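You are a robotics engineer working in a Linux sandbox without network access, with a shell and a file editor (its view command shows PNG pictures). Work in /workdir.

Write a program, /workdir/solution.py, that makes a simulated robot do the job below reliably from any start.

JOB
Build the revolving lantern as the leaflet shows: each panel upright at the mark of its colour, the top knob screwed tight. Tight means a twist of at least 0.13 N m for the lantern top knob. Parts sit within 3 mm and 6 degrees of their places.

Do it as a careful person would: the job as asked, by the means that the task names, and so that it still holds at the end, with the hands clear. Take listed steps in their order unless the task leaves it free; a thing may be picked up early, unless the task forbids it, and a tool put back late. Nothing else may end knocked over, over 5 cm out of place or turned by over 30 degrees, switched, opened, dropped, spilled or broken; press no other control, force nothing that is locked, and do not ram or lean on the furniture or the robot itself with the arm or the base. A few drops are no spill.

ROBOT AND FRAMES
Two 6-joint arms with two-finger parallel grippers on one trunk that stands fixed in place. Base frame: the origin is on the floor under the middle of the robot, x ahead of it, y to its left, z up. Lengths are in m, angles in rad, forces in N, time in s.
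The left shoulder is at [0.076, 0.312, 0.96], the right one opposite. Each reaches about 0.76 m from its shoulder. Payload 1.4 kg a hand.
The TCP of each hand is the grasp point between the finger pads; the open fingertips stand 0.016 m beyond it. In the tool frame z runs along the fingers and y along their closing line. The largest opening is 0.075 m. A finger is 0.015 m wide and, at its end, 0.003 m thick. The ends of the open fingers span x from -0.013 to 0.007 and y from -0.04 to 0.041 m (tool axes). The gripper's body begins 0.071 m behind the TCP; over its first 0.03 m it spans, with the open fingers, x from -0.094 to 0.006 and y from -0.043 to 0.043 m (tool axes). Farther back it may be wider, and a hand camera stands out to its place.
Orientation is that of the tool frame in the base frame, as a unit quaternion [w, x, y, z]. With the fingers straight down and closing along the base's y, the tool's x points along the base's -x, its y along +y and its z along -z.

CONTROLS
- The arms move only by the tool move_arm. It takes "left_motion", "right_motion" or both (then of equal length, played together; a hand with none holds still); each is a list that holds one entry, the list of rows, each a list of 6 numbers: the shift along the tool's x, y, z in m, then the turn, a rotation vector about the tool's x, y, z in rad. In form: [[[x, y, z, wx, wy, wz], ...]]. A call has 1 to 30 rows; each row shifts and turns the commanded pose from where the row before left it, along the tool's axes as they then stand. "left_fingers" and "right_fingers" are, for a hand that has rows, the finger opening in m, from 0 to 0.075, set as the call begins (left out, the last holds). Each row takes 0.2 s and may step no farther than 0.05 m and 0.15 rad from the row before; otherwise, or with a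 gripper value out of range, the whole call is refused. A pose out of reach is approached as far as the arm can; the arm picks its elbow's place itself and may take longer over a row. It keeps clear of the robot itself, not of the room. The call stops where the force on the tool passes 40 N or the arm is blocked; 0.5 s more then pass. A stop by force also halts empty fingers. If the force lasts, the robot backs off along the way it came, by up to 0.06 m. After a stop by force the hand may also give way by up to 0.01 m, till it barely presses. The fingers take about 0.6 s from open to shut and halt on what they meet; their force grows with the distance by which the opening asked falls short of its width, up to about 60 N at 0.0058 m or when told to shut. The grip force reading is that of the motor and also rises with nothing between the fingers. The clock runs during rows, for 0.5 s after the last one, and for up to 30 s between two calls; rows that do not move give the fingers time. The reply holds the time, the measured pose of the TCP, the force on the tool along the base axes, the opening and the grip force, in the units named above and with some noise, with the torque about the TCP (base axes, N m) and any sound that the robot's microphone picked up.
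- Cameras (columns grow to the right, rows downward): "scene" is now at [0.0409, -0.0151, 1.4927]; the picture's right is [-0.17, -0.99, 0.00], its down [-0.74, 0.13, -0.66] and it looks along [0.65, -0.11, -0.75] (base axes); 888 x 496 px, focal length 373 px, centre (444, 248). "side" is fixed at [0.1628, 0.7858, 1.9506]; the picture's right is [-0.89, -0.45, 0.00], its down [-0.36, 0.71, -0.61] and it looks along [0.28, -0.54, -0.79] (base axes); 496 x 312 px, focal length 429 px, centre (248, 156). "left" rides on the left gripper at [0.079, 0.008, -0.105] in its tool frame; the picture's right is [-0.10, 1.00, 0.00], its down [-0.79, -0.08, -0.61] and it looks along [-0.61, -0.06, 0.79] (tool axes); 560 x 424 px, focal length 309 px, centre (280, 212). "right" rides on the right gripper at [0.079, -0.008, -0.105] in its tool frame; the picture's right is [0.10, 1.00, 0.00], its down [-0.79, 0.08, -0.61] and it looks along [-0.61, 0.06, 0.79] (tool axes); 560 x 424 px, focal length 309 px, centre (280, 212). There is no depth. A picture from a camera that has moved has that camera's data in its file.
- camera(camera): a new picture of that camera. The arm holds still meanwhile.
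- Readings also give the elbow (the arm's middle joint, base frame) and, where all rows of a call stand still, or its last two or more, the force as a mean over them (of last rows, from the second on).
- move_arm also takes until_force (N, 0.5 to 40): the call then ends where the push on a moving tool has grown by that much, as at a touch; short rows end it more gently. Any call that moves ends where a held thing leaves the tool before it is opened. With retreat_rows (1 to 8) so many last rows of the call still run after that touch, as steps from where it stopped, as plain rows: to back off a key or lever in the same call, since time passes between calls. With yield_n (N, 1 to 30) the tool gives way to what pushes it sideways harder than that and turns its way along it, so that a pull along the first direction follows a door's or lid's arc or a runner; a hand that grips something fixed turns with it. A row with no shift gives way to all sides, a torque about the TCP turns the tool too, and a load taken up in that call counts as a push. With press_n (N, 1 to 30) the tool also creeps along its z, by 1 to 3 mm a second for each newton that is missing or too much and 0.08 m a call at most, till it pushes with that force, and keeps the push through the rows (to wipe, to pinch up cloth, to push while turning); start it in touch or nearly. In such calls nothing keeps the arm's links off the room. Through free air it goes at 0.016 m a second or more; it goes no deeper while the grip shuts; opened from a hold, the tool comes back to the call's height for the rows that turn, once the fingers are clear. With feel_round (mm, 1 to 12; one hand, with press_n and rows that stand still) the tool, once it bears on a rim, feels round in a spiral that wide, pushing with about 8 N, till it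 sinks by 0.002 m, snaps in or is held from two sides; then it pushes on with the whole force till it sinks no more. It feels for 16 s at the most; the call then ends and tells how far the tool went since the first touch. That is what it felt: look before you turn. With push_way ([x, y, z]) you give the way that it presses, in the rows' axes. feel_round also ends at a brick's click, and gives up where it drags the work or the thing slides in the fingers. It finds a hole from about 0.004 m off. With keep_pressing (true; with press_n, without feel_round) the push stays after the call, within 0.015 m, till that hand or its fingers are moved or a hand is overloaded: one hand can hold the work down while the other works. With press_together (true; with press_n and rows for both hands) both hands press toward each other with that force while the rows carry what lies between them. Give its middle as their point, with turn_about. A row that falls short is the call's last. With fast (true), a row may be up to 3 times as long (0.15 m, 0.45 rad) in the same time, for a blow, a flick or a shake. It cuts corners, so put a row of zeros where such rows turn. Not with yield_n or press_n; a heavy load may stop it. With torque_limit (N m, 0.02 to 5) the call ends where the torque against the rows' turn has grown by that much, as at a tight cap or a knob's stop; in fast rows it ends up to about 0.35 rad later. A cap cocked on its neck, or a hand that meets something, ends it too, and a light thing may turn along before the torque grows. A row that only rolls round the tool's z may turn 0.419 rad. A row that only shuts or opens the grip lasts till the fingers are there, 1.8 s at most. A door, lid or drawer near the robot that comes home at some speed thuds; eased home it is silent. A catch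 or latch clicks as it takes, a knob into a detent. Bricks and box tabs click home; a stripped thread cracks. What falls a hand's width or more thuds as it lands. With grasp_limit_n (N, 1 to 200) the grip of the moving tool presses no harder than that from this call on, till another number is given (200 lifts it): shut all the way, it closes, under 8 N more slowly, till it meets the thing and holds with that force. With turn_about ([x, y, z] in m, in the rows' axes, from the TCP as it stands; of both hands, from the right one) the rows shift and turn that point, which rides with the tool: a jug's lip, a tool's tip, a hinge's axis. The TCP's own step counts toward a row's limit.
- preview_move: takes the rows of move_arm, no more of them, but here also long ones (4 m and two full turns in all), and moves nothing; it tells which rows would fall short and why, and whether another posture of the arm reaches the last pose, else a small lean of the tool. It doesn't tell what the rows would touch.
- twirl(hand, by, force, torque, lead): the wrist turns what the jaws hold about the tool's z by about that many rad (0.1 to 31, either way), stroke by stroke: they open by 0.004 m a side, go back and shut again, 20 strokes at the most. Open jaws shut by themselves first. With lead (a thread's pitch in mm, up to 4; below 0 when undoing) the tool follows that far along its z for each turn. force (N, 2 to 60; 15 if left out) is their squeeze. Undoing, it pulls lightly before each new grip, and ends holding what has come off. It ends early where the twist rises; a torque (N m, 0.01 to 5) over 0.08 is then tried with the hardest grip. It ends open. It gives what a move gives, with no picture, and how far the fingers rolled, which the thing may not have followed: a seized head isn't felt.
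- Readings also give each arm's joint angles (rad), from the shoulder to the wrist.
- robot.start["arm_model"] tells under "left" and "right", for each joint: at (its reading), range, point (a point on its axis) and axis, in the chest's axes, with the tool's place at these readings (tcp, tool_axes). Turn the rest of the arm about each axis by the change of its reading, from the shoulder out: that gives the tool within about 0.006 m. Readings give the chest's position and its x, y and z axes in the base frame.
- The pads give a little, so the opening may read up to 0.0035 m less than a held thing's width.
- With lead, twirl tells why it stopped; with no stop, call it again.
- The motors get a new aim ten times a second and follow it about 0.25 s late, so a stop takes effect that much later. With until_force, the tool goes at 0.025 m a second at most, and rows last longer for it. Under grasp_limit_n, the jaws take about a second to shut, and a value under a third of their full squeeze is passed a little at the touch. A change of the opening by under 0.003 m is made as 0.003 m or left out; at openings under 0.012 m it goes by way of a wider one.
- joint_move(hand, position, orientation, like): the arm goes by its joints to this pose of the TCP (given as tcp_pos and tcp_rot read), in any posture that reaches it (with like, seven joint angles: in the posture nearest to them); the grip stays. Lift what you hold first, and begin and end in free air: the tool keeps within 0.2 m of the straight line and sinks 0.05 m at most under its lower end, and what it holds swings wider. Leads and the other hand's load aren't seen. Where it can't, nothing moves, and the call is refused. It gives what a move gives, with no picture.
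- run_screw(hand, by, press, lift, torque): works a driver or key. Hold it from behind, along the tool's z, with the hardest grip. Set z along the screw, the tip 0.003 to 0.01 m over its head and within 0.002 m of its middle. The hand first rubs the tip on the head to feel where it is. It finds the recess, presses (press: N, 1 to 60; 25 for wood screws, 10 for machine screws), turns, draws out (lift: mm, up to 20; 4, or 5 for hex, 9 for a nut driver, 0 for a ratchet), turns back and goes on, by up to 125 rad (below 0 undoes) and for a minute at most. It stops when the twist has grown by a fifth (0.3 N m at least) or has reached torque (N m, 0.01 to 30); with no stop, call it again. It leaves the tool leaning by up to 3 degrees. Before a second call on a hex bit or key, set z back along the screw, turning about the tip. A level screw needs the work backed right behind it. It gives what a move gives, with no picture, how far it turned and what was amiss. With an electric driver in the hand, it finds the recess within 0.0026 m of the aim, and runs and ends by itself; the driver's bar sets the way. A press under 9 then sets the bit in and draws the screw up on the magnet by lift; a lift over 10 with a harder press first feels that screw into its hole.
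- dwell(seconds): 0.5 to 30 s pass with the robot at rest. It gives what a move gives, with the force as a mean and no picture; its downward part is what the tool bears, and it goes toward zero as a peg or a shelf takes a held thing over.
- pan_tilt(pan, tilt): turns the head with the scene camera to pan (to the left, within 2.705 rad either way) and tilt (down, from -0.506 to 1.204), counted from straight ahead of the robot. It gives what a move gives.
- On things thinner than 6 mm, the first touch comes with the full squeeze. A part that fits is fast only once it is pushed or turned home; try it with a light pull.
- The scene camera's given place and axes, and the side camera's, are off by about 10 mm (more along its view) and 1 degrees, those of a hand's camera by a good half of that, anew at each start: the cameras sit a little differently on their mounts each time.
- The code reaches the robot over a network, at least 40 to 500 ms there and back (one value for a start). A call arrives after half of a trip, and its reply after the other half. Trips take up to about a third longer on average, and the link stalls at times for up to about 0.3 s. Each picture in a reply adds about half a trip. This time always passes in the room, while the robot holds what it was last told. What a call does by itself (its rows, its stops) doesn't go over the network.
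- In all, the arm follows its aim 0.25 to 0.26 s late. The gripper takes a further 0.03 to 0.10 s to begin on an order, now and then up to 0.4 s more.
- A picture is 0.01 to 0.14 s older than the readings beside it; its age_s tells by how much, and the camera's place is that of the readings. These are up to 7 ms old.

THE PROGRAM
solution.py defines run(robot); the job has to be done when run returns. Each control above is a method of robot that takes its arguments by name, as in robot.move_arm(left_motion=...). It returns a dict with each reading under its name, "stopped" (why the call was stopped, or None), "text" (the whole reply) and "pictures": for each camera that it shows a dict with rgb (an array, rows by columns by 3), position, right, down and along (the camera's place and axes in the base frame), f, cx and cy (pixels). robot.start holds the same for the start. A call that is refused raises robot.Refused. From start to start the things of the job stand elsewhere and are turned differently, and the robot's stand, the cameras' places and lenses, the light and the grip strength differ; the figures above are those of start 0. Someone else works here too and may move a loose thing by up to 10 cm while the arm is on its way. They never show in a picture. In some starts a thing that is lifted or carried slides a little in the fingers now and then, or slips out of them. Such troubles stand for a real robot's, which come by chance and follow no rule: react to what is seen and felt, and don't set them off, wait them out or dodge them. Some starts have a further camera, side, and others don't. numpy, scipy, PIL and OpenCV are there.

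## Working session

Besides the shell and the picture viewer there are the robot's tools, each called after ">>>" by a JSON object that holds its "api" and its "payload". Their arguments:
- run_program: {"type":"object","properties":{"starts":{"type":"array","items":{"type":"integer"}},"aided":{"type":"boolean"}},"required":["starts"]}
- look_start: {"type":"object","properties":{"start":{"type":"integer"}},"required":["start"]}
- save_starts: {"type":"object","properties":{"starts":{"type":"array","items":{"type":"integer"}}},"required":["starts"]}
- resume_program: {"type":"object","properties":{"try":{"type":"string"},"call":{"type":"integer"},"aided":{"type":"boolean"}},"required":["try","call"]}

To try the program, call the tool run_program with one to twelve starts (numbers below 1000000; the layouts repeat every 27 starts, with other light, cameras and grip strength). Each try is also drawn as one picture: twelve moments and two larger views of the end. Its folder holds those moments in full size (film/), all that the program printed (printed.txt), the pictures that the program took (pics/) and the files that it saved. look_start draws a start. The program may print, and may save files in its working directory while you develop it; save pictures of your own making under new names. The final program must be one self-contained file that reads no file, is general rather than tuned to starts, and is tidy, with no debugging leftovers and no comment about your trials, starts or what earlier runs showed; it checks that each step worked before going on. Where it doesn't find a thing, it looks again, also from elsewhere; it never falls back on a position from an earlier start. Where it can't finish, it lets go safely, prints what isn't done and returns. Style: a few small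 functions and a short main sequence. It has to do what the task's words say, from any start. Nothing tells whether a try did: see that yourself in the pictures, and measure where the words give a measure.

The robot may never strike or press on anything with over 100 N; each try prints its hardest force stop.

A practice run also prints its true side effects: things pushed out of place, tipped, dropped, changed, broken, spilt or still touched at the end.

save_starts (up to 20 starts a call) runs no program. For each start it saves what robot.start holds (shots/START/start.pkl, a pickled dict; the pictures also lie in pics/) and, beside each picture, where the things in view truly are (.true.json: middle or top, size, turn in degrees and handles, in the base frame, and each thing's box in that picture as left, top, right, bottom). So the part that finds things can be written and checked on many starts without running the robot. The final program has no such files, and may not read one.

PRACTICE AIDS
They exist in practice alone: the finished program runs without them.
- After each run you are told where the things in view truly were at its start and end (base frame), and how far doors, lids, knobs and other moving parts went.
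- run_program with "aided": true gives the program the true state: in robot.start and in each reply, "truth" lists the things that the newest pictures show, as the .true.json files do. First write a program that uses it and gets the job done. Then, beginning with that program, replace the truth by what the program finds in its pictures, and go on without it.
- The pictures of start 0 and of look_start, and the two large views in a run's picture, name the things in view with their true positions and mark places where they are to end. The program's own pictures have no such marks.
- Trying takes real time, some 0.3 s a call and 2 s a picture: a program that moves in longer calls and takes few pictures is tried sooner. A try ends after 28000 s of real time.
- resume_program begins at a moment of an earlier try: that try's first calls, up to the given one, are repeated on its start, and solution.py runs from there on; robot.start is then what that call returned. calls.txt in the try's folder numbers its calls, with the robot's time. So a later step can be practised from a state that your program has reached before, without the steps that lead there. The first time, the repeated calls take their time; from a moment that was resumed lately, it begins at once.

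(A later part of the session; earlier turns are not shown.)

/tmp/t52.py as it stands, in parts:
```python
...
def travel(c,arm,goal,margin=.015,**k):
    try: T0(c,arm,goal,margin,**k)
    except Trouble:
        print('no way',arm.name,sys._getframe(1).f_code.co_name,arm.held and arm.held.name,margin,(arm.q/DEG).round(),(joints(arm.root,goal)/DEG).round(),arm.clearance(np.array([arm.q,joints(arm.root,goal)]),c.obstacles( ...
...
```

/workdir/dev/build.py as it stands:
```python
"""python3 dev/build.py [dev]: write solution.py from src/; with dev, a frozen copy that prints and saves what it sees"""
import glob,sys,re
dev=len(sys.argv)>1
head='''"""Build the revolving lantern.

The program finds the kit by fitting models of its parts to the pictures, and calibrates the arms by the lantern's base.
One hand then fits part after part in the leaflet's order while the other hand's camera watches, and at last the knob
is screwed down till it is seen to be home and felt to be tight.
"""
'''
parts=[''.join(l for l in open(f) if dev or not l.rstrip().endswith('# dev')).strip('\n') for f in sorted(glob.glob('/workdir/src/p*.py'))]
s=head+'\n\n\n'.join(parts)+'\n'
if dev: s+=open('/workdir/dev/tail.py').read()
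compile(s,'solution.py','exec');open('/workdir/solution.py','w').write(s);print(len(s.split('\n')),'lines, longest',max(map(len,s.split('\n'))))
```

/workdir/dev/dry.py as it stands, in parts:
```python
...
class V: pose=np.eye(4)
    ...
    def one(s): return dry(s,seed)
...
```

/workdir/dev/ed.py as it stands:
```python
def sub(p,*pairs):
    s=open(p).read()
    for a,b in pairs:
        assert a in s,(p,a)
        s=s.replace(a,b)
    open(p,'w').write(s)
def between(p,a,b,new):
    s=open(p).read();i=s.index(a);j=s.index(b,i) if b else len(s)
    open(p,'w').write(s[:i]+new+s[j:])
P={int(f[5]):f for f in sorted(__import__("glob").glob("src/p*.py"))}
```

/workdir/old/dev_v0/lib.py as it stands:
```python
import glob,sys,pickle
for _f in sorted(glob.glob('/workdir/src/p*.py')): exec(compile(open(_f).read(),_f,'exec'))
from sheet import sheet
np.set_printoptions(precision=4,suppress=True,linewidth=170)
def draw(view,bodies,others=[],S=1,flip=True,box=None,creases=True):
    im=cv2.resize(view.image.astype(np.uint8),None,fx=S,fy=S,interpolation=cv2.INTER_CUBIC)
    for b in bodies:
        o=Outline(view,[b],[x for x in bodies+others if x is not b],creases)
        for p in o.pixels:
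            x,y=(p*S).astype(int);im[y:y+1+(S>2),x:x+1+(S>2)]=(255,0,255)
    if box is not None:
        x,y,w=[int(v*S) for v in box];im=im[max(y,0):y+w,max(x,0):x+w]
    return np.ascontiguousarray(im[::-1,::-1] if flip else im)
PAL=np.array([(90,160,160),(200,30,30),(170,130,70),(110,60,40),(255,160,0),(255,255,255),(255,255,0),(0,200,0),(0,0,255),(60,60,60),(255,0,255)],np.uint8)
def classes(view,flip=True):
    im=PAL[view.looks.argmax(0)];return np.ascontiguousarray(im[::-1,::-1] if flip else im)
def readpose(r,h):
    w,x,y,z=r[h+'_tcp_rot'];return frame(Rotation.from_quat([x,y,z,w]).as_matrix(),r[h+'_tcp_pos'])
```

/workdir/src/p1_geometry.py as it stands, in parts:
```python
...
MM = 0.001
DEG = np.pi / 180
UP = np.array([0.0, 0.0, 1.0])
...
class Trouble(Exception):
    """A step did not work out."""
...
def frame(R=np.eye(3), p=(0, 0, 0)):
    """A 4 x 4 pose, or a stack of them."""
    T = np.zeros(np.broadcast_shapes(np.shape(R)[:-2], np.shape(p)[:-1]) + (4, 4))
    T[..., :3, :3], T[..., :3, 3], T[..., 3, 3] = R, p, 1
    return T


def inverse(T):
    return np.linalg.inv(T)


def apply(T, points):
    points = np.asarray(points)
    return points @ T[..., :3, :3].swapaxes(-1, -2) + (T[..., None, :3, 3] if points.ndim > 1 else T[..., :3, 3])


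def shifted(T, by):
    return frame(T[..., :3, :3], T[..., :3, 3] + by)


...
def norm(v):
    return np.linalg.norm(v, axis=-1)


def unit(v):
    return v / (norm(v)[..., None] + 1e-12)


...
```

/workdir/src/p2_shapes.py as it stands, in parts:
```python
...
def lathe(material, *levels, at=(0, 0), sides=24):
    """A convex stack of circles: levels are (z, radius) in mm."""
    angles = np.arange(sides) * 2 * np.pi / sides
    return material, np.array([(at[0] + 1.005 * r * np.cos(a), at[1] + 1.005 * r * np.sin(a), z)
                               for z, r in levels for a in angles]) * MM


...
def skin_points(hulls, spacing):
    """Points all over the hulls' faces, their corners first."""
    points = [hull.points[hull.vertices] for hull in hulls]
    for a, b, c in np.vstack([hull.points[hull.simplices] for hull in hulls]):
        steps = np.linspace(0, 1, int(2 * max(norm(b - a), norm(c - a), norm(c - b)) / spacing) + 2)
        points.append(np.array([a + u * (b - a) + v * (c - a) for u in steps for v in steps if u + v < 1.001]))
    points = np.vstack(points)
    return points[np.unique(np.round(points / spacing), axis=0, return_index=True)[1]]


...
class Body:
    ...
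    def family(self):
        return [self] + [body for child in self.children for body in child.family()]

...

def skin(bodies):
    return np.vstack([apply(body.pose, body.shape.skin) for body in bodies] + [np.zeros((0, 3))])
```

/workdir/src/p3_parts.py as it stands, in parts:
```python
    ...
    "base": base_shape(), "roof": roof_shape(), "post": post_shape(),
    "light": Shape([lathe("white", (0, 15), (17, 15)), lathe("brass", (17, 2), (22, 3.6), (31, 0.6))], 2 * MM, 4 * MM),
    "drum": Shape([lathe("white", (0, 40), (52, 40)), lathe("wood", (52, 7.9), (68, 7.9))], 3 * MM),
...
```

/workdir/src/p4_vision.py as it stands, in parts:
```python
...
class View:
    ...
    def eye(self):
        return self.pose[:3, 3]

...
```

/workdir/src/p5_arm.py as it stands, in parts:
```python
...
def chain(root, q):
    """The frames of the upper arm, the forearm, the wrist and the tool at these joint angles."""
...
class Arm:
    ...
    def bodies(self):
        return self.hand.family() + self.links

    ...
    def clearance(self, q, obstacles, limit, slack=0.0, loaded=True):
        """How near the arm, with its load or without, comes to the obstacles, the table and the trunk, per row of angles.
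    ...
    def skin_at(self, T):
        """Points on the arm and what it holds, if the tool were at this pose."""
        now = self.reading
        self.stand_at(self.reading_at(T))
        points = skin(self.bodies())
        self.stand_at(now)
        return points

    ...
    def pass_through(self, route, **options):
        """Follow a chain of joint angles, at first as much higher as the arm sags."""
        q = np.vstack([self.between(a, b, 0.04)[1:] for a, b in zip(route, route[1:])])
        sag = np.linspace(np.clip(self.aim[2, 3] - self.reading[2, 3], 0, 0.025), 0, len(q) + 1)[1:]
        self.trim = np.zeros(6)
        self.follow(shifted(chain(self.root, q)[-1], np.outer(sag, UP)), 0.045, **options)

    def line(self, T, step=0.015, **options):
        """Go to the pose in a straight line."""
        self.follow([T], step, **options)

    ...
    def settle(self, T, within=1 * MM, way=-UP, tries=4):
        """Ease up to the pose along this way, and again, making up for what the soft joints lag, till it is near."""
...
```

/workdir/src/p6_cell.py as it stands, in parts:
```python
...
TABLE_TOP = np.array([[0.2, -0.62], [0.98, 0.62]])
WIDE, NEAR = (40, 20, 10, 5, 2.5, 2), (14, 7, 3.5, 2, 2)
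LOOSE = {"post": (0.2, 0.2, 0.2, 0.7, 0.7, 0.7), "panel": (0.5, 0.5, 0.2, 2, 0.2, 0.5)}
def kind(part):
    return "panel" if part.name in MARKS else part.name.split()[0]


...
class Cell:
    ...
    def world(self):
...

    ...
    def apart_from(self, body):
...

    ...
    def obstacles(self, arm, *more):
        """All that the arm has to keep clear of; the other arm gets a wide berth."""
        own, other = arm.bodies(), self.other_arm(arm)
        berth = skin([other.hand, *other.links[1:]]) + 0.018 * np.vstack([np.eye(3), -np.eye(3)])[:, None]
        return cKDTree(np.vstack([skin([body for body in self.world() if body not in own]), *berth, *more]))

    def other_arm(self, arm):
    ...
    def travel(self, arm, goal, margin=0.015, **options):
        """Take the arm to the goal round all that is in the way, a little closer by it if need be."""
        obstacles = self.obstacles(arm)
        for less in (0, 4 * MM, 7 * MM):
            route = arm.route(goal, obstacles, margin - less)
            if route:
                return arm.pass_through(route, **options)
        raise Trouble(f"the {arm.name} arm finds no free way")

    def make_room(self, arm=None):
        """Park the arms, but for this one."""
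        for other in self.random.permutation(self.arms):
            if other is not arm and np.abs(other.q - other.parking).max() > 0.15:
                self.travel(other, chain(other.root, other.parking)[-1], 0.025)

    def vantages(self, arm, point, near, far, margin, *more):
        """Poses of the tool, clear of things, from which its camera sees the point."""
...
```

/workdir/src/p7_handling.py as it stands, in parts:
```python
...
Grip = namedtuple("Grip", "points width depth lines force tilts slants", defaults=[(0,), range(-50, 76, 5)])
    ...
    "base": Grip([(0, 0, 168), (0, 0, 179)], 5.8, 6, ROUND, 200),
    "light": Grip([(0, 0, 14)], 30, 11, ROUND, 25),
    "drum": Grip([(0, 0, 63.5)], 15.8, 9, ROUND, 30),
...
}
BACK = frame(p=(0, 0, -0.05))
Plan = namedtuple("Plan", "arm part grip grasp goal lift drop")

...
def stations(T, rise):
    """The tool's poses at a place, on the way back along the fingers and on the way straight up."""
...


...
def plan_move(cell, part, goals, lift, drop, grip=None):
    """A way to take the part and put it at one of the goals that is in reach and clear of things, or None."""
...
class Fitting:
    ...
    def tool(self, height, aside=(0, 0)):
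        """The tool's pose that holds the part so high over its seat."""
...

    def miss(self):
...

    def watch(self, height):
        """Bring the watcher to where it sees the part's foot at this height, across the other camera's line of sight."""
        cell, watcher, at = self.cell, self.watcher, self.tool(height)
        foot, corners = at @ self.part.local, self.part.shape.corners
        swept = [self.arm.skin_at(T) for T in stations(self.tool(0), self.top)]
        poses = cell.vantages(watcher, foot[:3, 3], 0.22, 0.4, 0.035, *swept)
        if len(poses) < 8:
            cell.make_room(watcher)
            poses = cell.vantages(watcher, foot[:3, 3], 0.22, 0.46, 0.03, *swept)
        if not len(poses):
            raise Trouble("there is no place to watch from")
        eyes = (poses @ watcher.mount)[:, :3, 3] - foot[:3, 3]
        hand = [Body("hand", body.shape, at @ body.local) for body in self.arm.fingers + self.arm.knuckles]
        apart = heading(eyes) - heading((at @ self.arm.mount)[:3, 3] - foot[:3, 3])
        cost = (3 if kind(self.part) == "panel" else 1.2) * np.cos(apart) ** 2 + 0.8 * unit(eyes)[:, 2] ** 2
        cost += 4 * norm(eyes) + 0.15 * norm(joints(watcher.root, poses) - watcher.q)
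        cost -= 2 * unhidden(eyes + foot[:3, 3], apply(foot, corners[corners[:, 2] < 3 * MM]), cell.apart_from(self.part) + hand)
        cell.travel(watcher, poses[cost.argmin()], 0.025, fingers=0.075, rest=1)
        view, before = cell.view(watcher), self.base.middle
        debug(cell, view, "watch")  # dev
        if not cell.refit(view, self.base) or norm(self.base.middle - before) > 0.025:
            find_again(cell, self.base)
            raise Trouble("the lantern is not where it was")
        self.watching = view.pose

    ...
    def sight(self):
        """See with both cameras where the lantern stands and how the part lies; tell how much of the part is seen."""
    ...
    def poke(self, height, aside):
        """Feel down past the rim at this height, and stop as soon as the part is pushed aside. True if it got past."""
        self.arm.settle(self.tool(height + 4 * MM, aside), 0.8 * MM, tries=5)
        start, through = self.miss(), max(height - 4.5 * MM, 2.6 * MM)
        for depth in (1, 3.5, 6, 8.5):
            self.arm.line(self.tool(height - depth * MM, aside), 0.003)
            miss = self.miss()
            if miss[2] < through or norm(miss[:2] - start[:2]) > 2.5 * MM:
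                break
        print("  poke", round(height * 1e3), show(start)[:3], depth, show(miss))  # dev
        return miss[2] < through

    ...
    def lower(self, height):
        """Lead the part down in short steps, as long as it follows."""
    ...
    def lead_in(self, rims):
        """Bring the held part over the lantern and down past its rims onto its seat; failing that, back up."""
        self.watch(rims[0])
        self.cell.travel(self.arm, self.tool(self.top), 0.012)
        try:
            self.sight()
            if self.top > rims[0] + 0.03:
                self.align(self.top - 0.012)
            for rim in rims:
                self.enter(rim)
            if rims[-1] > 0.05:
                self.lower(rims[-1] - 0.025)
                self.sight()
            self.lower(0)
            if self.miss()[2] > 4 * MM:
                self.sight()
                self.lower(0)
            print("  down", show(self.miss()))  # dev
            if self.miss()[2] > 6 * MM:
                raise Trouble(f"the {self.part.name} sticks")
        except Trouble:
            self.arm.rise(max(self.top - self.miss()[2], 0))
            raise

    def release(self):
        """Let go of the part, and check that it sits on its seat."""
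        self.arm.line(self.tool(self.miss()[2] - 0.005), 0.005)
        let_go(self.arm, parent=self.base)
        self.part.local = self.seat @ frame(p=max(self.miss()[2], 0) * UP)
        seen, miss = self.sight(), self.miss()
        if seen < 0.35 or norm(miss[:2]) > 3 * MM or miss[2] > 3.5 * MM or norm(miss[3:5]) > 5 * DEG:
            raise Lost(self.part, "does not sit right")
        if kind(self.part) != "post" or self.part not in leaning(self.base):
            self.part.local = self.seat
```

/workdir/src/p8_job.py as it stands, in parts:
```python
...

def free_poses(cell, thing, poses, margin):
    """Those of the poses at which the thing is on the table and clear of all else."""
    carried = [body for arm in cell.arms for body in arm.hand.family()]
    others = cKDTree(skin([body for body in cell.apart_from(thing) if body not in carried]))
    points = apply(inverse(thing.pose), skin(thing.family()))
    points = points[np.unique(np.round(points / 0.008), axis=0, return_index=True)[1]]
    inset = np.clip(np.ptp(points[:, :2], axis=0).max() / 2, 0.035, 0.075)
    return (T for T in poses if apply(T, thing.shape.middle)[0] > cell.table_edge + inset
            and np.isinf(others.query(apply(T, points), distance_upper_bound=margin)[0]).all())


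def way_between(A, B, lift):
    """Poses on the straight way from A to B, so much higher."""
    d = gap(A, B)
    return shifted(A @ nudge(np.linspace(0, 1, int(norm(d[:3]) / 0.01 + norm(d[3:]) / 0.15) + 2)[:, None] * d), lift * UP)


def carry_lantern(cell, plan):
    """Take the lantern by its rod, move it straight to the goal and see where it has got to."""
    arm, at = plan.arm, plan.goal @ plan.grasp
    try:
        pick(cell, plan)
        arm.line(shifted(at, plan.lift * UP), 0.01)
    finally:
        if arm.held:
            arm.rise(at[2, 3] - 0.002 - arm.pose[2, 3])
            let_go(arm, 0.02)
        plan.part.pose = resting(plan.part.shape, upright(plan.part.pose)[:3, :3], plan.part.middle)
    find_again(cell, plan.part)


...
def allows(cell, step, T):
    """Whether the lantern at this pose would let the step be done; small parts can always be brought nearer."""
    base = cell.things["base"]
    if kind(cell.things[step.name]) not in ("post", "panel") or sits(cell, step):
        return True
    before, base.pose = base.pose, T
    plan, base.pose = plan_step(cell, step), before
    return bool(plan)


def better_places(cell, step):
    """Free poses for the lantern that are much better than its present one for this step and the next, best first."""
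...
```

View /tmp/a.jpg

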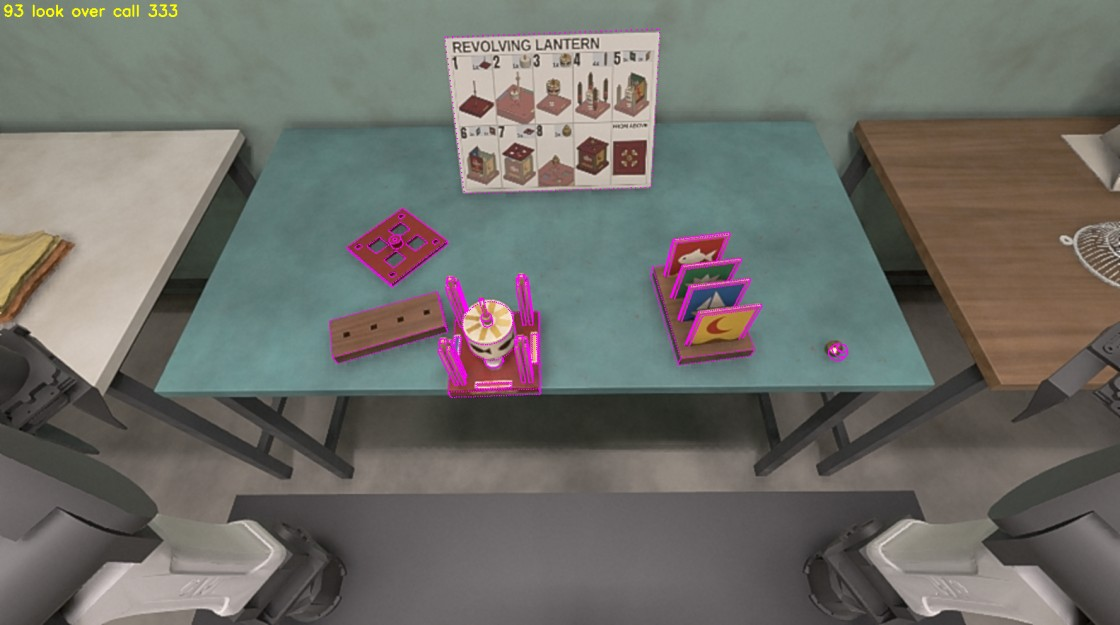

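```bash
cd /workdir; cat dev/ed.py; for f in runs/030*/log.txt runs/029*/log.txt runs/032_start4[59]/log.txt; do awk '/reach/{p=$2} /^  down/{d=1;next} d&&/sight/{print p, $0; d=0}' $f; done | sed 's/slid.*miss/miss/' | awk '{print}' | sort | cut -c1-110 | grep -v "^post"
```

```text
def sub(p,*pairs):
    s=open(p).read()
    for a,b in pairs:
        assert a in s,(p,a)
        s=s.replace(a,b)
    open(p,'w').write(s)
def between(p,a,b,new):
    s=open(p).read();i=s.index(a);j=s.index(b,i) if b else len(s)
    open(p,'w').write(s[:i]+new+s[j:])
P={int(f[5]):f for f in sorted(__import__("glob").glob("src/p*.py"))}
again:   sight 0.91 0.91 miss [ 0.7  0.7 -1.3 -0.  -0.3  0.2] []
blue   sight 0.83 0.94 miss [ 0.9 -1.1 -0.7 -0.3 -0.1 -0.4] []
drum   sight 0.81 0.81 miss [ 0.5 -0.3 -1.6 -0.2  0.2  0.3] []
drum   sight 0.81 0.87 miss [ 0.  -0.5 -1.7 -0.1 -0.  -0.6] []
drum   sight 0.84 0.82 miss [-0.3  0.7 -1.8 -0.1 -0.1  0.6] []
drum   sight 0.87 0.83 miss [-0.1  0.6 -1.8  0.1 -0.   0.6] []
drum   sight 0.88 0.9 miss [ 0.7 -0.2 -1.6  0.3  0.2  0.2] []
green   sight 0.83 0.95 miss [-0.9  1.  -0.8 -0.1  0.  -0. ] []
green   sight 0.84 0.92 miss [-0.1  0.3 -0.1 -0.1  0.1  0. ] []
green   sight 0.85 0.8 miss [-0.5  0.  -1.   1.8  0.2 -0.1] []
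green   sight 0.86 0.94 miss [ 0.3 -1.4 -0.1  0.5 -0.1 -0.4] []
knob   sight 0.89 0.76 miss [-0.   0.6 -0.4 -0.5 -0.1 -0.5] []
light   sight 0.9 0.87 miss [ 0.   1.  -1.4  0.9  0.2 -0.2] []
light   sight 0.9 0.94 miss [ 0.2 -0.3 -1.6 -0.5 -0.2 -0. ] []
light   sight 0.92 0.97 miss [ 0.3  0.7 -1.6  0.4  0.2 -0.1] []
light   sight 0.95 0.95 miss [-1.   0.7 -1.8  0.1  0.2  0.1] []
red   sight 0.78 0.75 miss [ 1.  -0.8 -0.6 -0.6 -0.4  0.1] []
red   sight 0.84 0.94 miss [ 0.   0.8  0.1  0.2  0.3 -0.4] []
tip   sight 0.86 0.93 miss [-0.3  0.2 -0.   0.1 -0.1  0.2] []
tip   sight 0.9 0.96 miss [ 0.8  0.2  0.4 -0.2 -0.2 -0.3] []
yellow   sight 0.86 0.85 miss [-0.4 -0.5 -0.1 -0.2  0.2 -0.1] []
yellow   sight 0.86 0.87 miss [-0.7 -0.  -0.1 -0.4 -0.1 -0.5] []
yellow   sight 0.87 0.96 miss [-0.1 -0.6 -0.2  0.1  0.  -0.4] []awk: fatal: cannot open file `runs/029*/log.txt' for reading: No such file or directory
```

```bash
cd /workdir; cat > /tmp/e.py <<'E'
import sys;sys.path.insert(0,'dev')
from ed import *
sub(P[3],('lathe("white", (0, 15), (17, 15)), lathe("brass", (17, 2), (22, 3.6), (31, 0.6))], 2 * MM, 4 * MM),','lathe("white", (0, 15), (15.8, 15)), lathe("brass", (16, 2), (21, 3.6), (30.5, 0.6))], 2 * MM, 4 * MM),'))
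sub(P[2],('''def skin(bodies):
    return np.vstack([apply(body.pose, body.shape.skin) for body in bodies] + [np.zeros((0, 3))])
''','''def skin(bodies):
    return np.vstack([apply(body.pose, body.shape.skin) for body in bodies] + [np.zeros((0, 3))])


def thinned(points, spacing):
    return points[np.unique(np.round(points / spacing), axis=0, return_index=True)[1]]


def padded(points, by):
    """Points that lie about so far round these."""
    ways = unit(np.array(list(itertools.product((-1, 0, 1), repeat=3))))
    return thinned(np.vstack(thinned(points, 0.012) + by * ways[:, None]), 0.01)
'''),('''    points = np.vstack(points)
    return points[np.unique(np.round(points / spacing), axis=0, return_index=True)[1]]
''','''    return thinned(np.vstack(points), spacing)
'''))
sub(P[6],('''        berth = skin([other.hand, *other.links[1:]]) + 0.018 * np.vstack([np.eye(3), -np.eye(3)])[:, None]
        return cKDTree(np.vstack([skin([body for body in self.world() if body not in own]), *berth, *more]))
''','''        berth = padded(skin([other.hand, *other.fingers, *other.knuckles, *other.links[1:]]), 0.04)
        return cKDTree(np.vstack([skin([body for body in self.world() if body not in own]), berth, *more]))
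'''),
('''        """Take the arm to the goal round all that is in the way, a little closer by it if need be."""
        obstacles = self.obstacles(arm)
        for less in (0, 4 * MM, 7 * MM):
            route = arm.route(goal, obstacles, margin - less)
            if route:
                return arm.pass_through(route, **options)
        raise Trouble(f"the {arm.name} arm finds no free way")
''','''        """Take the arm to the goal round all that is in the way, a little closer by it if need be."""
        obstacles = self.obstacles(arm)
        for less in (0, 4 * MM, 7 * MM):
            route = arm.route(goal, obstacles, margin - less)
            if route:
                return arm.pass_through(route, **options)
        self.back_out(arm)
        raise Trouble(f"the {arm.name} arm finds no free way")

    def back_out(self, arm):
        """If the hand is among the things, draw it out the way that it came in."""
        things = cKDTree(skin([body for body in self.things.values() if body not in arm.bodies()]))
        if arm.clearance(arm.q[None], things, 0.01)[0] < 0.01:
            arm.line(shifted(arm.pose, 0.04 * UP) if arm.held else arm.pose @ BACK, 0.008)
'''),
('''        for other in self.random.permutation(self.arms):
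            if other is not arm and np.abs(other.q - other.parking).max() > 0.15:
                self.travel(other, chain(other.root, other.parking)[-1], 0.025)
''','''        for other in self.random.permutation(self.arms):
            if other is not arm and np.abs(other.q - other.parking).max() > 0.15:
                self.travel(other, chain(other.root, other.parking)[-1], 0.025)
                other.aim = other.reading
'''),
('"""Park the arms, but for this one."""','"""Park the arms, but for this one. A parked arm hardly sags, so its reading tells what it is aimed at."""'),
('''WIDE, NEAR =''','''BACK = frame(p=(0, 0, -0.05))
WIDE, NEAR ='''))
sub(P[7],('BACK = frame(p=(0, 0, -0.05))\n',''),('"light": Grip([(0, 0, 14)]','"light": Grip([(0, 0, 16)]'),
('''        swept = [self.arm.skin_at(T) for T in stations(self.tool(0), self.top)]
        poses = cell.vantages(watcher, foot[:3, 3], 0.22, 0.4, 0.035, *swept)
''','''        swept = padded(np.vstack([self.arm.skin_at(T) for T in stations(self.tool(0), self.top)]), 0.025)
        poses = cell.vantages(watcher, foot[:3, 3], 0.22, 0.4, 0.03, swept)
'''),('0.22, 0.46, 0.03, *swept)','0.22, 0.5, 0.028, swept)'),
('''    def watch(self, height):''','''    def floor(self):
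        """How high over its seat the part is when the fingertips come down on the base."""
        tips = apply(inverse(self.part.pose), skin(self.arm.fingers))[:, 2].min()
        return max(0.022 - self.seat[2, 3] - tips, 0)

    def watch(self, height):'''),
('max(height - 4.5 * MM, 2.6 * MM)','max(height - 4.5 * MM, self.floor() + 2.6 * MM)'),
('''            self.lower(0)
            if self.miss()[2] > 4 * MM:
                self.sight()
                self.lower(0)
''','''            self.lower(self.floor())
            if self.miss()[2] > self.floor() + 4 * MM:
                self.sight()
                self.lower(self.floor())
'''),('if self.miss()[2] > 6 * MM:','if self.miss()[2] > self.floor() + 6 * MM:'),
('''        seen, miss = self.sight(), self.miss()
        if seen < 0.35 or norm(miss[:2]) > 3 * MM or miss[2] > 3.5 * MM or norm(miss[3:5]) > 5 * DEG:
''','''        seen, miss, tilt = self.sight(), self.miss(), (5.5 if kind(self.part) == "post" else 4) * DEG
        if seen < 0.35 or norm(miss[:2]) > 3 * MM or miss[2] > 3.5 * MM or norm(miss[3:5]) > tilt:
'''))
between(P[8],'def free_poses','def way_between','''def clear_of_all(cell, thing, margin):
    """A test of whether the thing, at some pose, is clear of all else."""
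    carried = [body for arm in cell.arms for body in arm.hand.family()]
    others = cKDTree(skin([body for body in cell.apart_from(thing) if body not in carried]))
    points = thinned(apply(inverse(thing.pose), skin(thing.family())), 0.008)
    return lambda T: np.isinf(others.query(apply(T, points), distance_upper_bound=margin)[0]).all()


def free_poses(cell, thing, poses, margin):
    """Those of the poses at which the thing is on the table and clear of all else."""
    inset = np.clip(np.ptp(thing.shape.corners[:, :2], axis=0).max() / 2, 0.035, 0.075)
    return filter(clear_of_all(cell, thing, margin), (T for T in poses if apply(T, thing.shape.middle)[0] > cell.table_edge + inset))


''')
sub(P[8],('''    base = cell.things["base"]
    for pose in better_places(cell, step):
        for lift in (0.01, 0.045):
            way = way_between(base.pose, pose, lift)[1:]
            plan = len(list(free_poses(cell, base, way, 0.006))) == len(way) and plan_move(cell, base, pose[None], lift, lift)
''','''    base = cell.things["base"]
    clear = clear_of_all(cell, base, 0.006)
    for pose in better_places(cell, step):
        for lift in (0.01, 0.045):
            way = way_between(base.pose, pose, lift)[1:]
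            plan = all(map(clear, way)) and plan_move(cell, base, pose[None], lift, lift)
'''),('''        arm.line(shifted(at, plan.lift * UP), 0.01)
''','''        arm.line(shifted(at, plan.lift * UP), 0.01)
        arm.settle(shifted(at, plan.lift * UP), 4 * MM, tries=2)
'''),('''    return filter(clear_of_all(cell, thing, margin), (T for T in poses if apply(T, thing.shape.middle)[0] > cell.table_edge + inset))
''','''    poses = (T for T in poses if apply(T, thing.shape.middle)[0] > cell.table_edge + inset)
    return filter(clear_of_all(cell, thing, margin), poses)
'''))
E
python3 /tmp/e.py; python3 dev/build.py dev; cat dev/dry.py dev/mock.py
```

```text
2028 lines, longest 413
"""dev only: the planning of the whole job with perfect arms and eyes"""
import lib,os
from mock import *
def follow(self,poses,step=.03,fingers=None,rest=0,**o):
    if fingers is not None: self.width=fingers
    if self.leeway(np.array(poses)).min()<-0.02: OUT.append(f'!reach {self.name} {self.leeway(np.array(poses)).min():.2f} {sys._getframe(2).f_code.co_name} {sys._getframe(3).f_code.co_name}')
    self.stand_at(poses[-1]);self.aim=self.reading
def set_fingers(self,width,force=200):
    self.width=width or sys._getframe(1).f_locals['grip'].width*MM;self.stand_at(self.reading)
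class V: pose=np.eye(4)
def find_again(cell,body):
    if not body.parent and 5*DEG<lean(body.pose)<40*DEG: body.pose=resting(body.shape,np.eye(3),body.middle)
    elif not body.parent: body.pose=resting(body.shape,body.pose[:3,:3],body.middle)
def refit(self,*a,**k): self.share=1;return True
Arm.follow=follow;Arm.set_fingers=set_fingers;Cell.view=lambda s,a=None:V();Cell.refit=refit
lib.find_again=find_again;lib.look_over=lambda c:c.make_room()
Fitting.sight=lambda s:1
LEE={}
def release(self):
    LEE[self.part.name]=self.arm.leeway(stations(self.tool(0),self.top)).min();let_go(self.arm,parent=self.base);self.part.local=self.seat
Fitting.release=release
OUT=[]
def quiet(*a,**k):
    t=' '.join(map(str,a))
    if t.startswith('regrasp'): OUT.append('re-'+a[1]+'*'*a[-1])
    elif t.startswith('shift'): OUT.append('shift%s'%(a[1][[0,1,5]]*[100,100,1/DEG]).round().astype(int))
    elif not t.startswith(('  ',' reach')): OUT.append(t.replace('Trying again: ','?'))
lib.print=quiet;lib.show=lambda d:d
def dry(s,seed=0):
    c=cell_for(s);c.robot.Refused=KeyError;c.homes={b:(b.parent,b.local) for b in c.things.values()}
    p=c.robot.start['pictures']['scene'];c.table_edge=find_table_edge(View(p,camera_pose(p)))
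    c.random=np.random.default_rng(seed);OUT.clear();LEE.clear();t=time.time()
    for step in leaflet():
        if not persist(c,try_step,step,tries=6): OUT.append(f'FAILED {step.name} {c.things[step.name].middle.round(3)}');break
        if step.name in('light','knob'): OUT.append(f"at {c.things['base'].middle[:2].round(2)} {wrap(heading(c.things['base'].pose[:3,0]),np.pi/2)/DEG:.0f}")
        if step.name=='knob':
            try: OUT.append(f"arc {len(arc_round(c,c.nearest_arm(c.things['base'])))}")
            except Trouble: OUT.append('FAILED arc')
    return f'{s} edge {c.table_edge:.2f}: '+'; '.join(OUT)+' | '+' '.join(f'{k}={v:.2f}' for k,v in LEE.items() if v<.08)+f' | {time.time()-t:.0f}s'
if __name__=='__main__':
    from multiprocessing import Pool
    seed=int(sys.argv[2]) if len(sys.argv)>2 else 0
    def one(s): return dry(s,seed)
    with Pool(os.cpu_count()) as p:
        for r in p.imap(one,list(eval(sys.argv[1]))): print(r,flush=True)
from lib import *
class Dummy: pass
def cell_for(s):
    r=Dummy();r.start=pickle.load(open(f'/workdir/shots/{s}/start.pkl','rb'))
    c=Cell(r);k=0
    B=truth_bodies(s)
    for b in B:
        if b.name=='post': k+=1;b.name=f'post {k}'
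        c.things[b.name]=b
    for b in B:
        if b.name.startswith('post'): b.attach(c.things['stand'])
        if b.name in MARKS: b.attach(c.things['rack'])
    for a in c.arms: a.stand_at(chain(a.root,a.parking)[-1]);a.aim=a.reading
    return c
```

```bash
cd /workdir/dev; OMP_NUM_THREADS=1 timeout 570 python3 dry.py '[22,18,19,21,0,1,2,3,4,5,6,7,8,10]' 1
```

```text
22 edge 0.36: re-knob; re-knob; shift[  0 -11 -10]; at [0.44 0.08] -5; shift[15  1  0]; at [ 0.44 -0.08] -5; arc 8 |  | 42s
18 edge 0.27: re-knob*; re-knob; at [0.57 0.14] 24; shift[  1  24 -29]; at [0.35 0.05] -5; arc 31 |  | 38s
19 edge 0.20: re-knob; shift[-14 -25   6]; at [ 0.34 -0.04] -5; at [ 0.34 -0.04] -5; arc 31 |  | 51s
21 edge 0.37: re-knob*; re-knob; shift[-4 -8  0]; at [ 0.45 -0.12] -5; at [ 0.45 -0.12] -5; arc 13 |  | 35s
0 edge 0.31: re-knob; shift[ -7  -8 -33]; at [0.38 0.09] -5; at [0.38 0.09] -5; arc 31 | light=0.07 | 45s
1 edge 0.26: re-knob*; re-knob; shift[-10   8  29]; at [ 0.35 -0.05] -5; at [ 0.35 -0.05] -5; arc 31 |  | 34s
2 edge 0.30: re-knob; re-knob; re-knob; shift[ 2 17 17]; at [ 0.38 -0.07] -5; at [ 0.38 -0.07] -5; arc 31 |  | 35s
3 edge 0.31: re-knob*; re-knob; shift[ 6 26 24]; at [ 0.38 -0.09] -5; at [ 0.38 -0.09] -5; arc 31 |  | 30s
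4 edge 0.22: re-knob; shift[  8 -25 -30]; at [ 0.34 -0.04] -5; at [ 0.34 -0.04] -5; arc 31 |  | 40s
5 edge 0.37: re-knob*; re-knob; shift[ -1   7 -32]; at [0.45 0.07] -5; shift[  2 -24   0]; shift[-1  6  0]; re-roof*; at [ 0.45 -0.11] -5; arc 10 | knob=0.05 | 42s
6 edge 0.33: re-knob*; re-knob; shift[  6  12 -11]; at [ 0.4  -0.12] -5; at [ 0.4  -0.12] -5; arc 31 |  | 45s
7 edge 0.28: re-knob; re-knob; shift[-5 12 -1]; at [0.35 0.01] -5; shift[4 0 0]; at [0.35 0.06] -5; arc 31 |  | 35s
8 edge 0.26: re-knob; shift[ -9  14 -13]; at [ 0.34 -0.04] -5; at [ 0.34 -0.04] -5; arc 31 |  | 30s
10 edge 0.25: re-knob*; re-knob; shift[10 -1 17]; at [ 0.48 -0.09] -13; shift[ -1 -15   8]; at [ 0.34 -0.04] -5; arc 31 |  | 35s
```

>>> {"api": "run_program", "payload": {"starts": [76,75,63,73], "aided": true}}

```text
start 76: the program ran to its end; ended at 1590 s after 617 calls; force stops 0; side effects: ln pane rest tipped; ln carp on the floor; ln moon on the floor; ln pane rest is still touched; picture: runs/034_start76/film.png
truly, at the start (base frame, m): lantern base middle [0.548, 0.084, 0.83], turned -85.0 degrees; battery tea light middle [0.469, -0.065, 0.755], turned 179.0 degrees; paper fish drum middle [0.666, -0.074, 0.774], turned 13.0 degrees; grooved post middle [0.457, 0.397, 0.824], turned -71.0 degrees; grooved post middle [0.472, 0.352, 0.824], turned -71.0 degrees; grooved post middle [0.487, 0.306, 0.824], turned -71.0 degrees; grooved post middle [0.502, 0.261, 0.824], turned -71.0 degrees; carp panel middle [0.584, -0.232, 0.805], turned -83.0 degrees; moon panel middle [0.435, -0.252, 0.805], turned -83.0 degrees; lotus panel middle [0.531, -0.239, 0.805], turned -83.0 degrees; boat panel middle [0.485, -0.245, 0.805], turned -83.0 degrees;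 lantern roof middle [0.681, 0.352, 0.752], turned -41.0 degrees; lantern top knob middle [0.525, -0.103, 0.753], turned 125.0 degrees; post block middle [0.479, 0.329, 0.752], turned -71.0 degrees; slotted block middle [0.508, -0.242, 0.753], turned -83.0 degrees
truly, at the end (base frame, m): lantern base middle [0.434, -0.066, 0.83], turned -95.0 degrees; battery tea light middle [0.408, -0.064, 0.773], turned 171.0 degrees; paper fish drum middle [0.434, -0.067, 0.836], turned 30.0 degrees; grooved post middle [0.373, -0.117, 0.824], turned -95.0 degrees; grooved post middle [0.383, -0.005, 0.824], turned 175.0 degrees; grooved post middle [0.494, -0.015, 0.824], turned -95.0 degrees; grooved post middle [0.485, -0.127, 0.824], turned -95.0 degrees; carp panel middle [0.093, -0.332, 0.002], turned 19.0 degrees; moon panel middle [0.241, -0.6, 0.002], turned -19.0 degrees; lotus panel middle [0.49, -0.071, 0.823], turned -95.0 degrees; boat panel middle [0.263, -0.286, 0.79], turned 158.0 degrees; lantern roof middle [0.681, 0.352, 0.752], turned -41.0 degrees; lantern top knob middle [0.426, -0.461, 0.756], turned -132.0 degrees; slotted block middle [0.268, -0.194, 0.79], turned -140.0 degrees; post block middle [0.479, 0.329, 0.752], turned -71.0 degrees
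Trying again: a post leans.
Trying again: the rack is nowhere to be seen.
Trying again: the rack is nowhere to be seen.
Trying again: the rack is nowhere to be seen.
Trying again: the rack is nowhere to be seen.
Trying again: the rack is nowhere to be seen.
Trying again: the rack is nowhere to be seen.
Trying again: the rack is nowhere to be seen.
Trying again: the yellow is nowhere to be seen.
Not done: fitting yellow, fitting blue, fitting red, fitting roof, fitting knob, tightening the knob.

start 75: the program ran to its end; ended at 180 s after 65 calls; force stops 0; side effects: ln knob is still touched; picture: runs/034_start75/film.png
truly, at the start (base frame, m): lantern base middle [0.498, -0.046, 0.83], turned -5.0 degrees; battery tea light middle [0.68, -0.083, 0.755], turned -58.0 degrees; paper fish drum middle [0.657, -0.186, 0.774], turned -169.0 degrees; grooved post middle [0.486, 0.298, 0.824], turned -100.0 degrees; grooved post middle [0.478, 0.251, 0.824], turned -100.0 degrees; grooved post middle [0.469, 0.204, 0.824], turned -100.0 degrees; grooved post middle [0.461, 0.156, 0.824], turned -100.0 degrees; carp panel middle [0.572, -0.345, 0.805], turned -97.0 degrees; moon panel middle [0.423, -0.325, 0.805], turned -97.0 degrees; lotus panel middle [0.518, -0.338, 0.805], turned -97.0 degrees; boat panel middle [0.473, -0.332, 0.805], turned -97.0 degrees; lantern roof middle [0.668, 0.27, 0.752], turned 26.0 degrees; lantern top knob middle [0.706, -0.284, 0.753], turned -134.0 degrees; slotted block middle [0.495, -0.335, 0.753], turned -97.0 degrees; post block middle [0.473, 0.227, 0.752], turned -100.0 degrees
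truly, at the end (base frame, m): lantern base middle [0.498, -0.046, 0.83], turned -5.0 degrees; battery tea light middle [0.68, -0.083, 0.755], turned -58.0 degrees; paper fish drum middle [0.657, -0.186, 0.774], turned -169.0 degrees; grooved post middle [0.486, 0.298, 0.824], turned -100.0 degrees; grooved post middle [0.478, 0.251, 0.824], turned -100.0 degrees; grooved post middle [0.469, 0.204, 0.824], turned -100.0 degrees; grooved post middle [0.461, 0.156, 0.824], turned -100.0 degrees; carp panel middle [0.572, -0.345, 0.805], turned -97.0 degrees; moon panel middle [0.423, -0.325, 0.805], turned -97.0 degrees; lotus panel middle [0.518, -0.338, 0.805], turned -97.0 degrees; boat panel middle [0.473, -0.332, 0.805], turned -97.0 degrees; lantern roof middle [0.668, 0.27, 0.752], turned 26.0 degrees; lantern top knob middle [0.179, -0.483, 1.021], turned -65.0 degrees; slotted block middle [0.495, -0.335, 0.753], turned -97.0 degrees
Trying again: the right arm stopped: out of reach.
Trying again: the light is out of reach.
Trying again: the light is out of reach.
Trying again: the light is out of reach.
Trying again: the light is out of reach.
Trying again: the light is out of reach.
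Trying again: the light is out of reach.
Trying again: the light is out of reach.
Trying again: there is no place to put the knob.
Trying again: there is no place to put the knob.
Trying again: there is no place to put the knob.
Trying again: there is no place to put the knob.
Not done: fitting light, fitting drum, fitting post 1, fitting post 2, fitting post 3, fitting post 4, fitting green, fitting yellow, fitting blue, fitting red, fitting roof, fitting knob, tightening the knob, getting the hands clear.

start 63: the program ran to its end; ended at 2045 s after 1077 calls; force stops 0; side effects: none; picture: runs/034_start63/film.png
truly, at the start (base frame, m): lantern base middle [0.495, -0.112, 0.83], turned 81.0 degrees; battery tea light middle [0.426, 0.029, 0.755], turned 144.0 degrees; paper fish drum middle [0.676, -0.06, 0.774], turned -108.0 degrees; grooved post middle [0.471, 0.248, 0.824], turned -96.0 degrees; grooved post middle [0.466, 0.201, 0.824], turned -96.0 degrees; grooved post middle [0.461, 0.153, 0.824], turned -96.0 degrees; grooved post middle [0.457, 0.105, 0.824], turned -96.0 degrees; carp panel middle [0.528, -0.354, 0.805], turned -73.0 degrees; moon panel middle [0.385, -0.399, 0.805], turned -73.0 degrees; lotus panel middle [0.477, -0.37, 0.805], turned -73.0 degrees; boat panel middle [0.433, -0.384, 0.805], turned -73.0 degrees; lantern roof middle [0.652, 0.144, 0.752], turned -21.0 degrees; lantern top knob middle [0.648, -0.2, 0.753], turned -66.0 degrees; slotted block middle [0.455, -0.377, 0.753], turned -73.0 degrees; post block middle [0.464, 0.177, 0.752], turned -96.0 degrees
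truly, at the end (base frame, m): lantern base middle [0.384, -0.104, 0.83], turned 84.0 degrees; battery tea light middle [0.41, -0.107, 0.773], turned -136.0 degrees; paper fish drum middle [0.384, -0.105, 0.836], turned -153.0 degrees; grooved post middle [0.445, -0.054, 0.824], turned -96.0 degrees; grooved post middle [0.434, -0.166, 0.824], turned 174.0 degrees; grooved post middle [0.323, -0.155, 0.824], turned 174.0 degrees; grooved post middle [0.334, -0.043, 0.824], turned -96.0 degrees; carp panel middle [0.44, -0.11, 0.823], turned 84.0 degrees; moon panel middle [0.39, -0.049, 0.823], turned -5.0 degrees; lotus panel middle [0.329, -0.1, 0.823], turned 84.0 degrees; boat panel middle [0.379, -0.16, 0.823], turned -6.0 degrees; lantern roof middle [0.384, -0.105, 0.896], turned -96.0 degrees; lantern top knob middle [0.384, -0.104, 0.924], turned 46.0 degrees; slotted block middle [0.455, -0.377, 0.753], turned -73.0 degrees
Trying again: the knob was not between the fingers.
The lantern is built and its knob is tight.

start 73: the program ran to its end; ended at 1451 s after 763 calls; force stops 0; side effects: none; picture: runs/034_start73/film.png
truly, at the start (base frame, m): lantern base middle [0.522, 0.173, 0.83], turned -11.0 degrees; battery tea light middle [0.557, 0.047, 0.755], turned 62.0 degrees; paper fish drum middle [0.319, 0.236, 0.774], turned 76.0 degrees; grooved post middle [0.322, 0.485, 0.824], turned -62.0 degrees; grooved post middle [0.345, 0.443, 0.824], turned -62.0 degrees; grooved post middle [0.368, 0.401, 0.824], turned -62.0 degrees; grooved post middle [0.391, 0.359, 0.824], turned -62.0 degrees; carp panel middle [0.489, -0.209, 0.805], turned -90.0 degrees; moon panel middle [0.339, -0.21, 0.805], turned -90.0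 degrees; lotus panel middle [0.435, -0.21, 0.805], turned -90.0 degrees; boat panel middle [0.389, -0.21, 0.805], turned -90.0 degrees; lantern roof middle [0.56, 0.395, 0.752], turned 173.0 degrees; lantern top knob middle [0.405, -0.073, 0.753], turned -5.0 degrees; slotted block middle [0.412, -0.21, 0.753], turned -90.0 degrees; post block middle [0.356, 0.422, 0.752], turned -62.0 degrees
truly, at the end (base frame, m): lantern base middle [0.335, -0.035, 0.83], turned -6.0 degrees; battery tea light middle [0.333, -0.061, 0.773], turned 55.0 degrees; paper fish drum middle [0.335, -0.036, 0.836], turned 27.0 degrees; grooved post middle [0.385, -0.096, 0.824], turned 174.0 degrees; grooved post middle [0.273, -0.085, 0.824], turned 175.0 degrees; grooved post middle [0.285, 0.026, 0.824], turned -96.0 degrees; grooved post middle [0.396, 0.015, 0.824], turned -96.0 degrees; carp panel middle [0.33, -0.091, 0.823], turned 174.0 degrees; moon panel middle [0.39, -0.041, 0.823], turned -96.0 degrees; lotus panel middle [0.341, 0.02, 0.823], turned 174.0 degrees; boat panel middle [0.28, -0.029, 0.823], turned -96.0 degrees; lantern roof middle [0.334, -0.035, 0.896], turned 84.0 degrees; lantern top knob middle [0.335, -0.035, 0.924], turned -14.0 degrees; post block middle [0.356, 0.422, 0.752], turned -62.0 degrees; slotted block middle [0.412, -0.21, 0.753], turned -90.0 degrees
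The lantern is built and its knob is tight.
```

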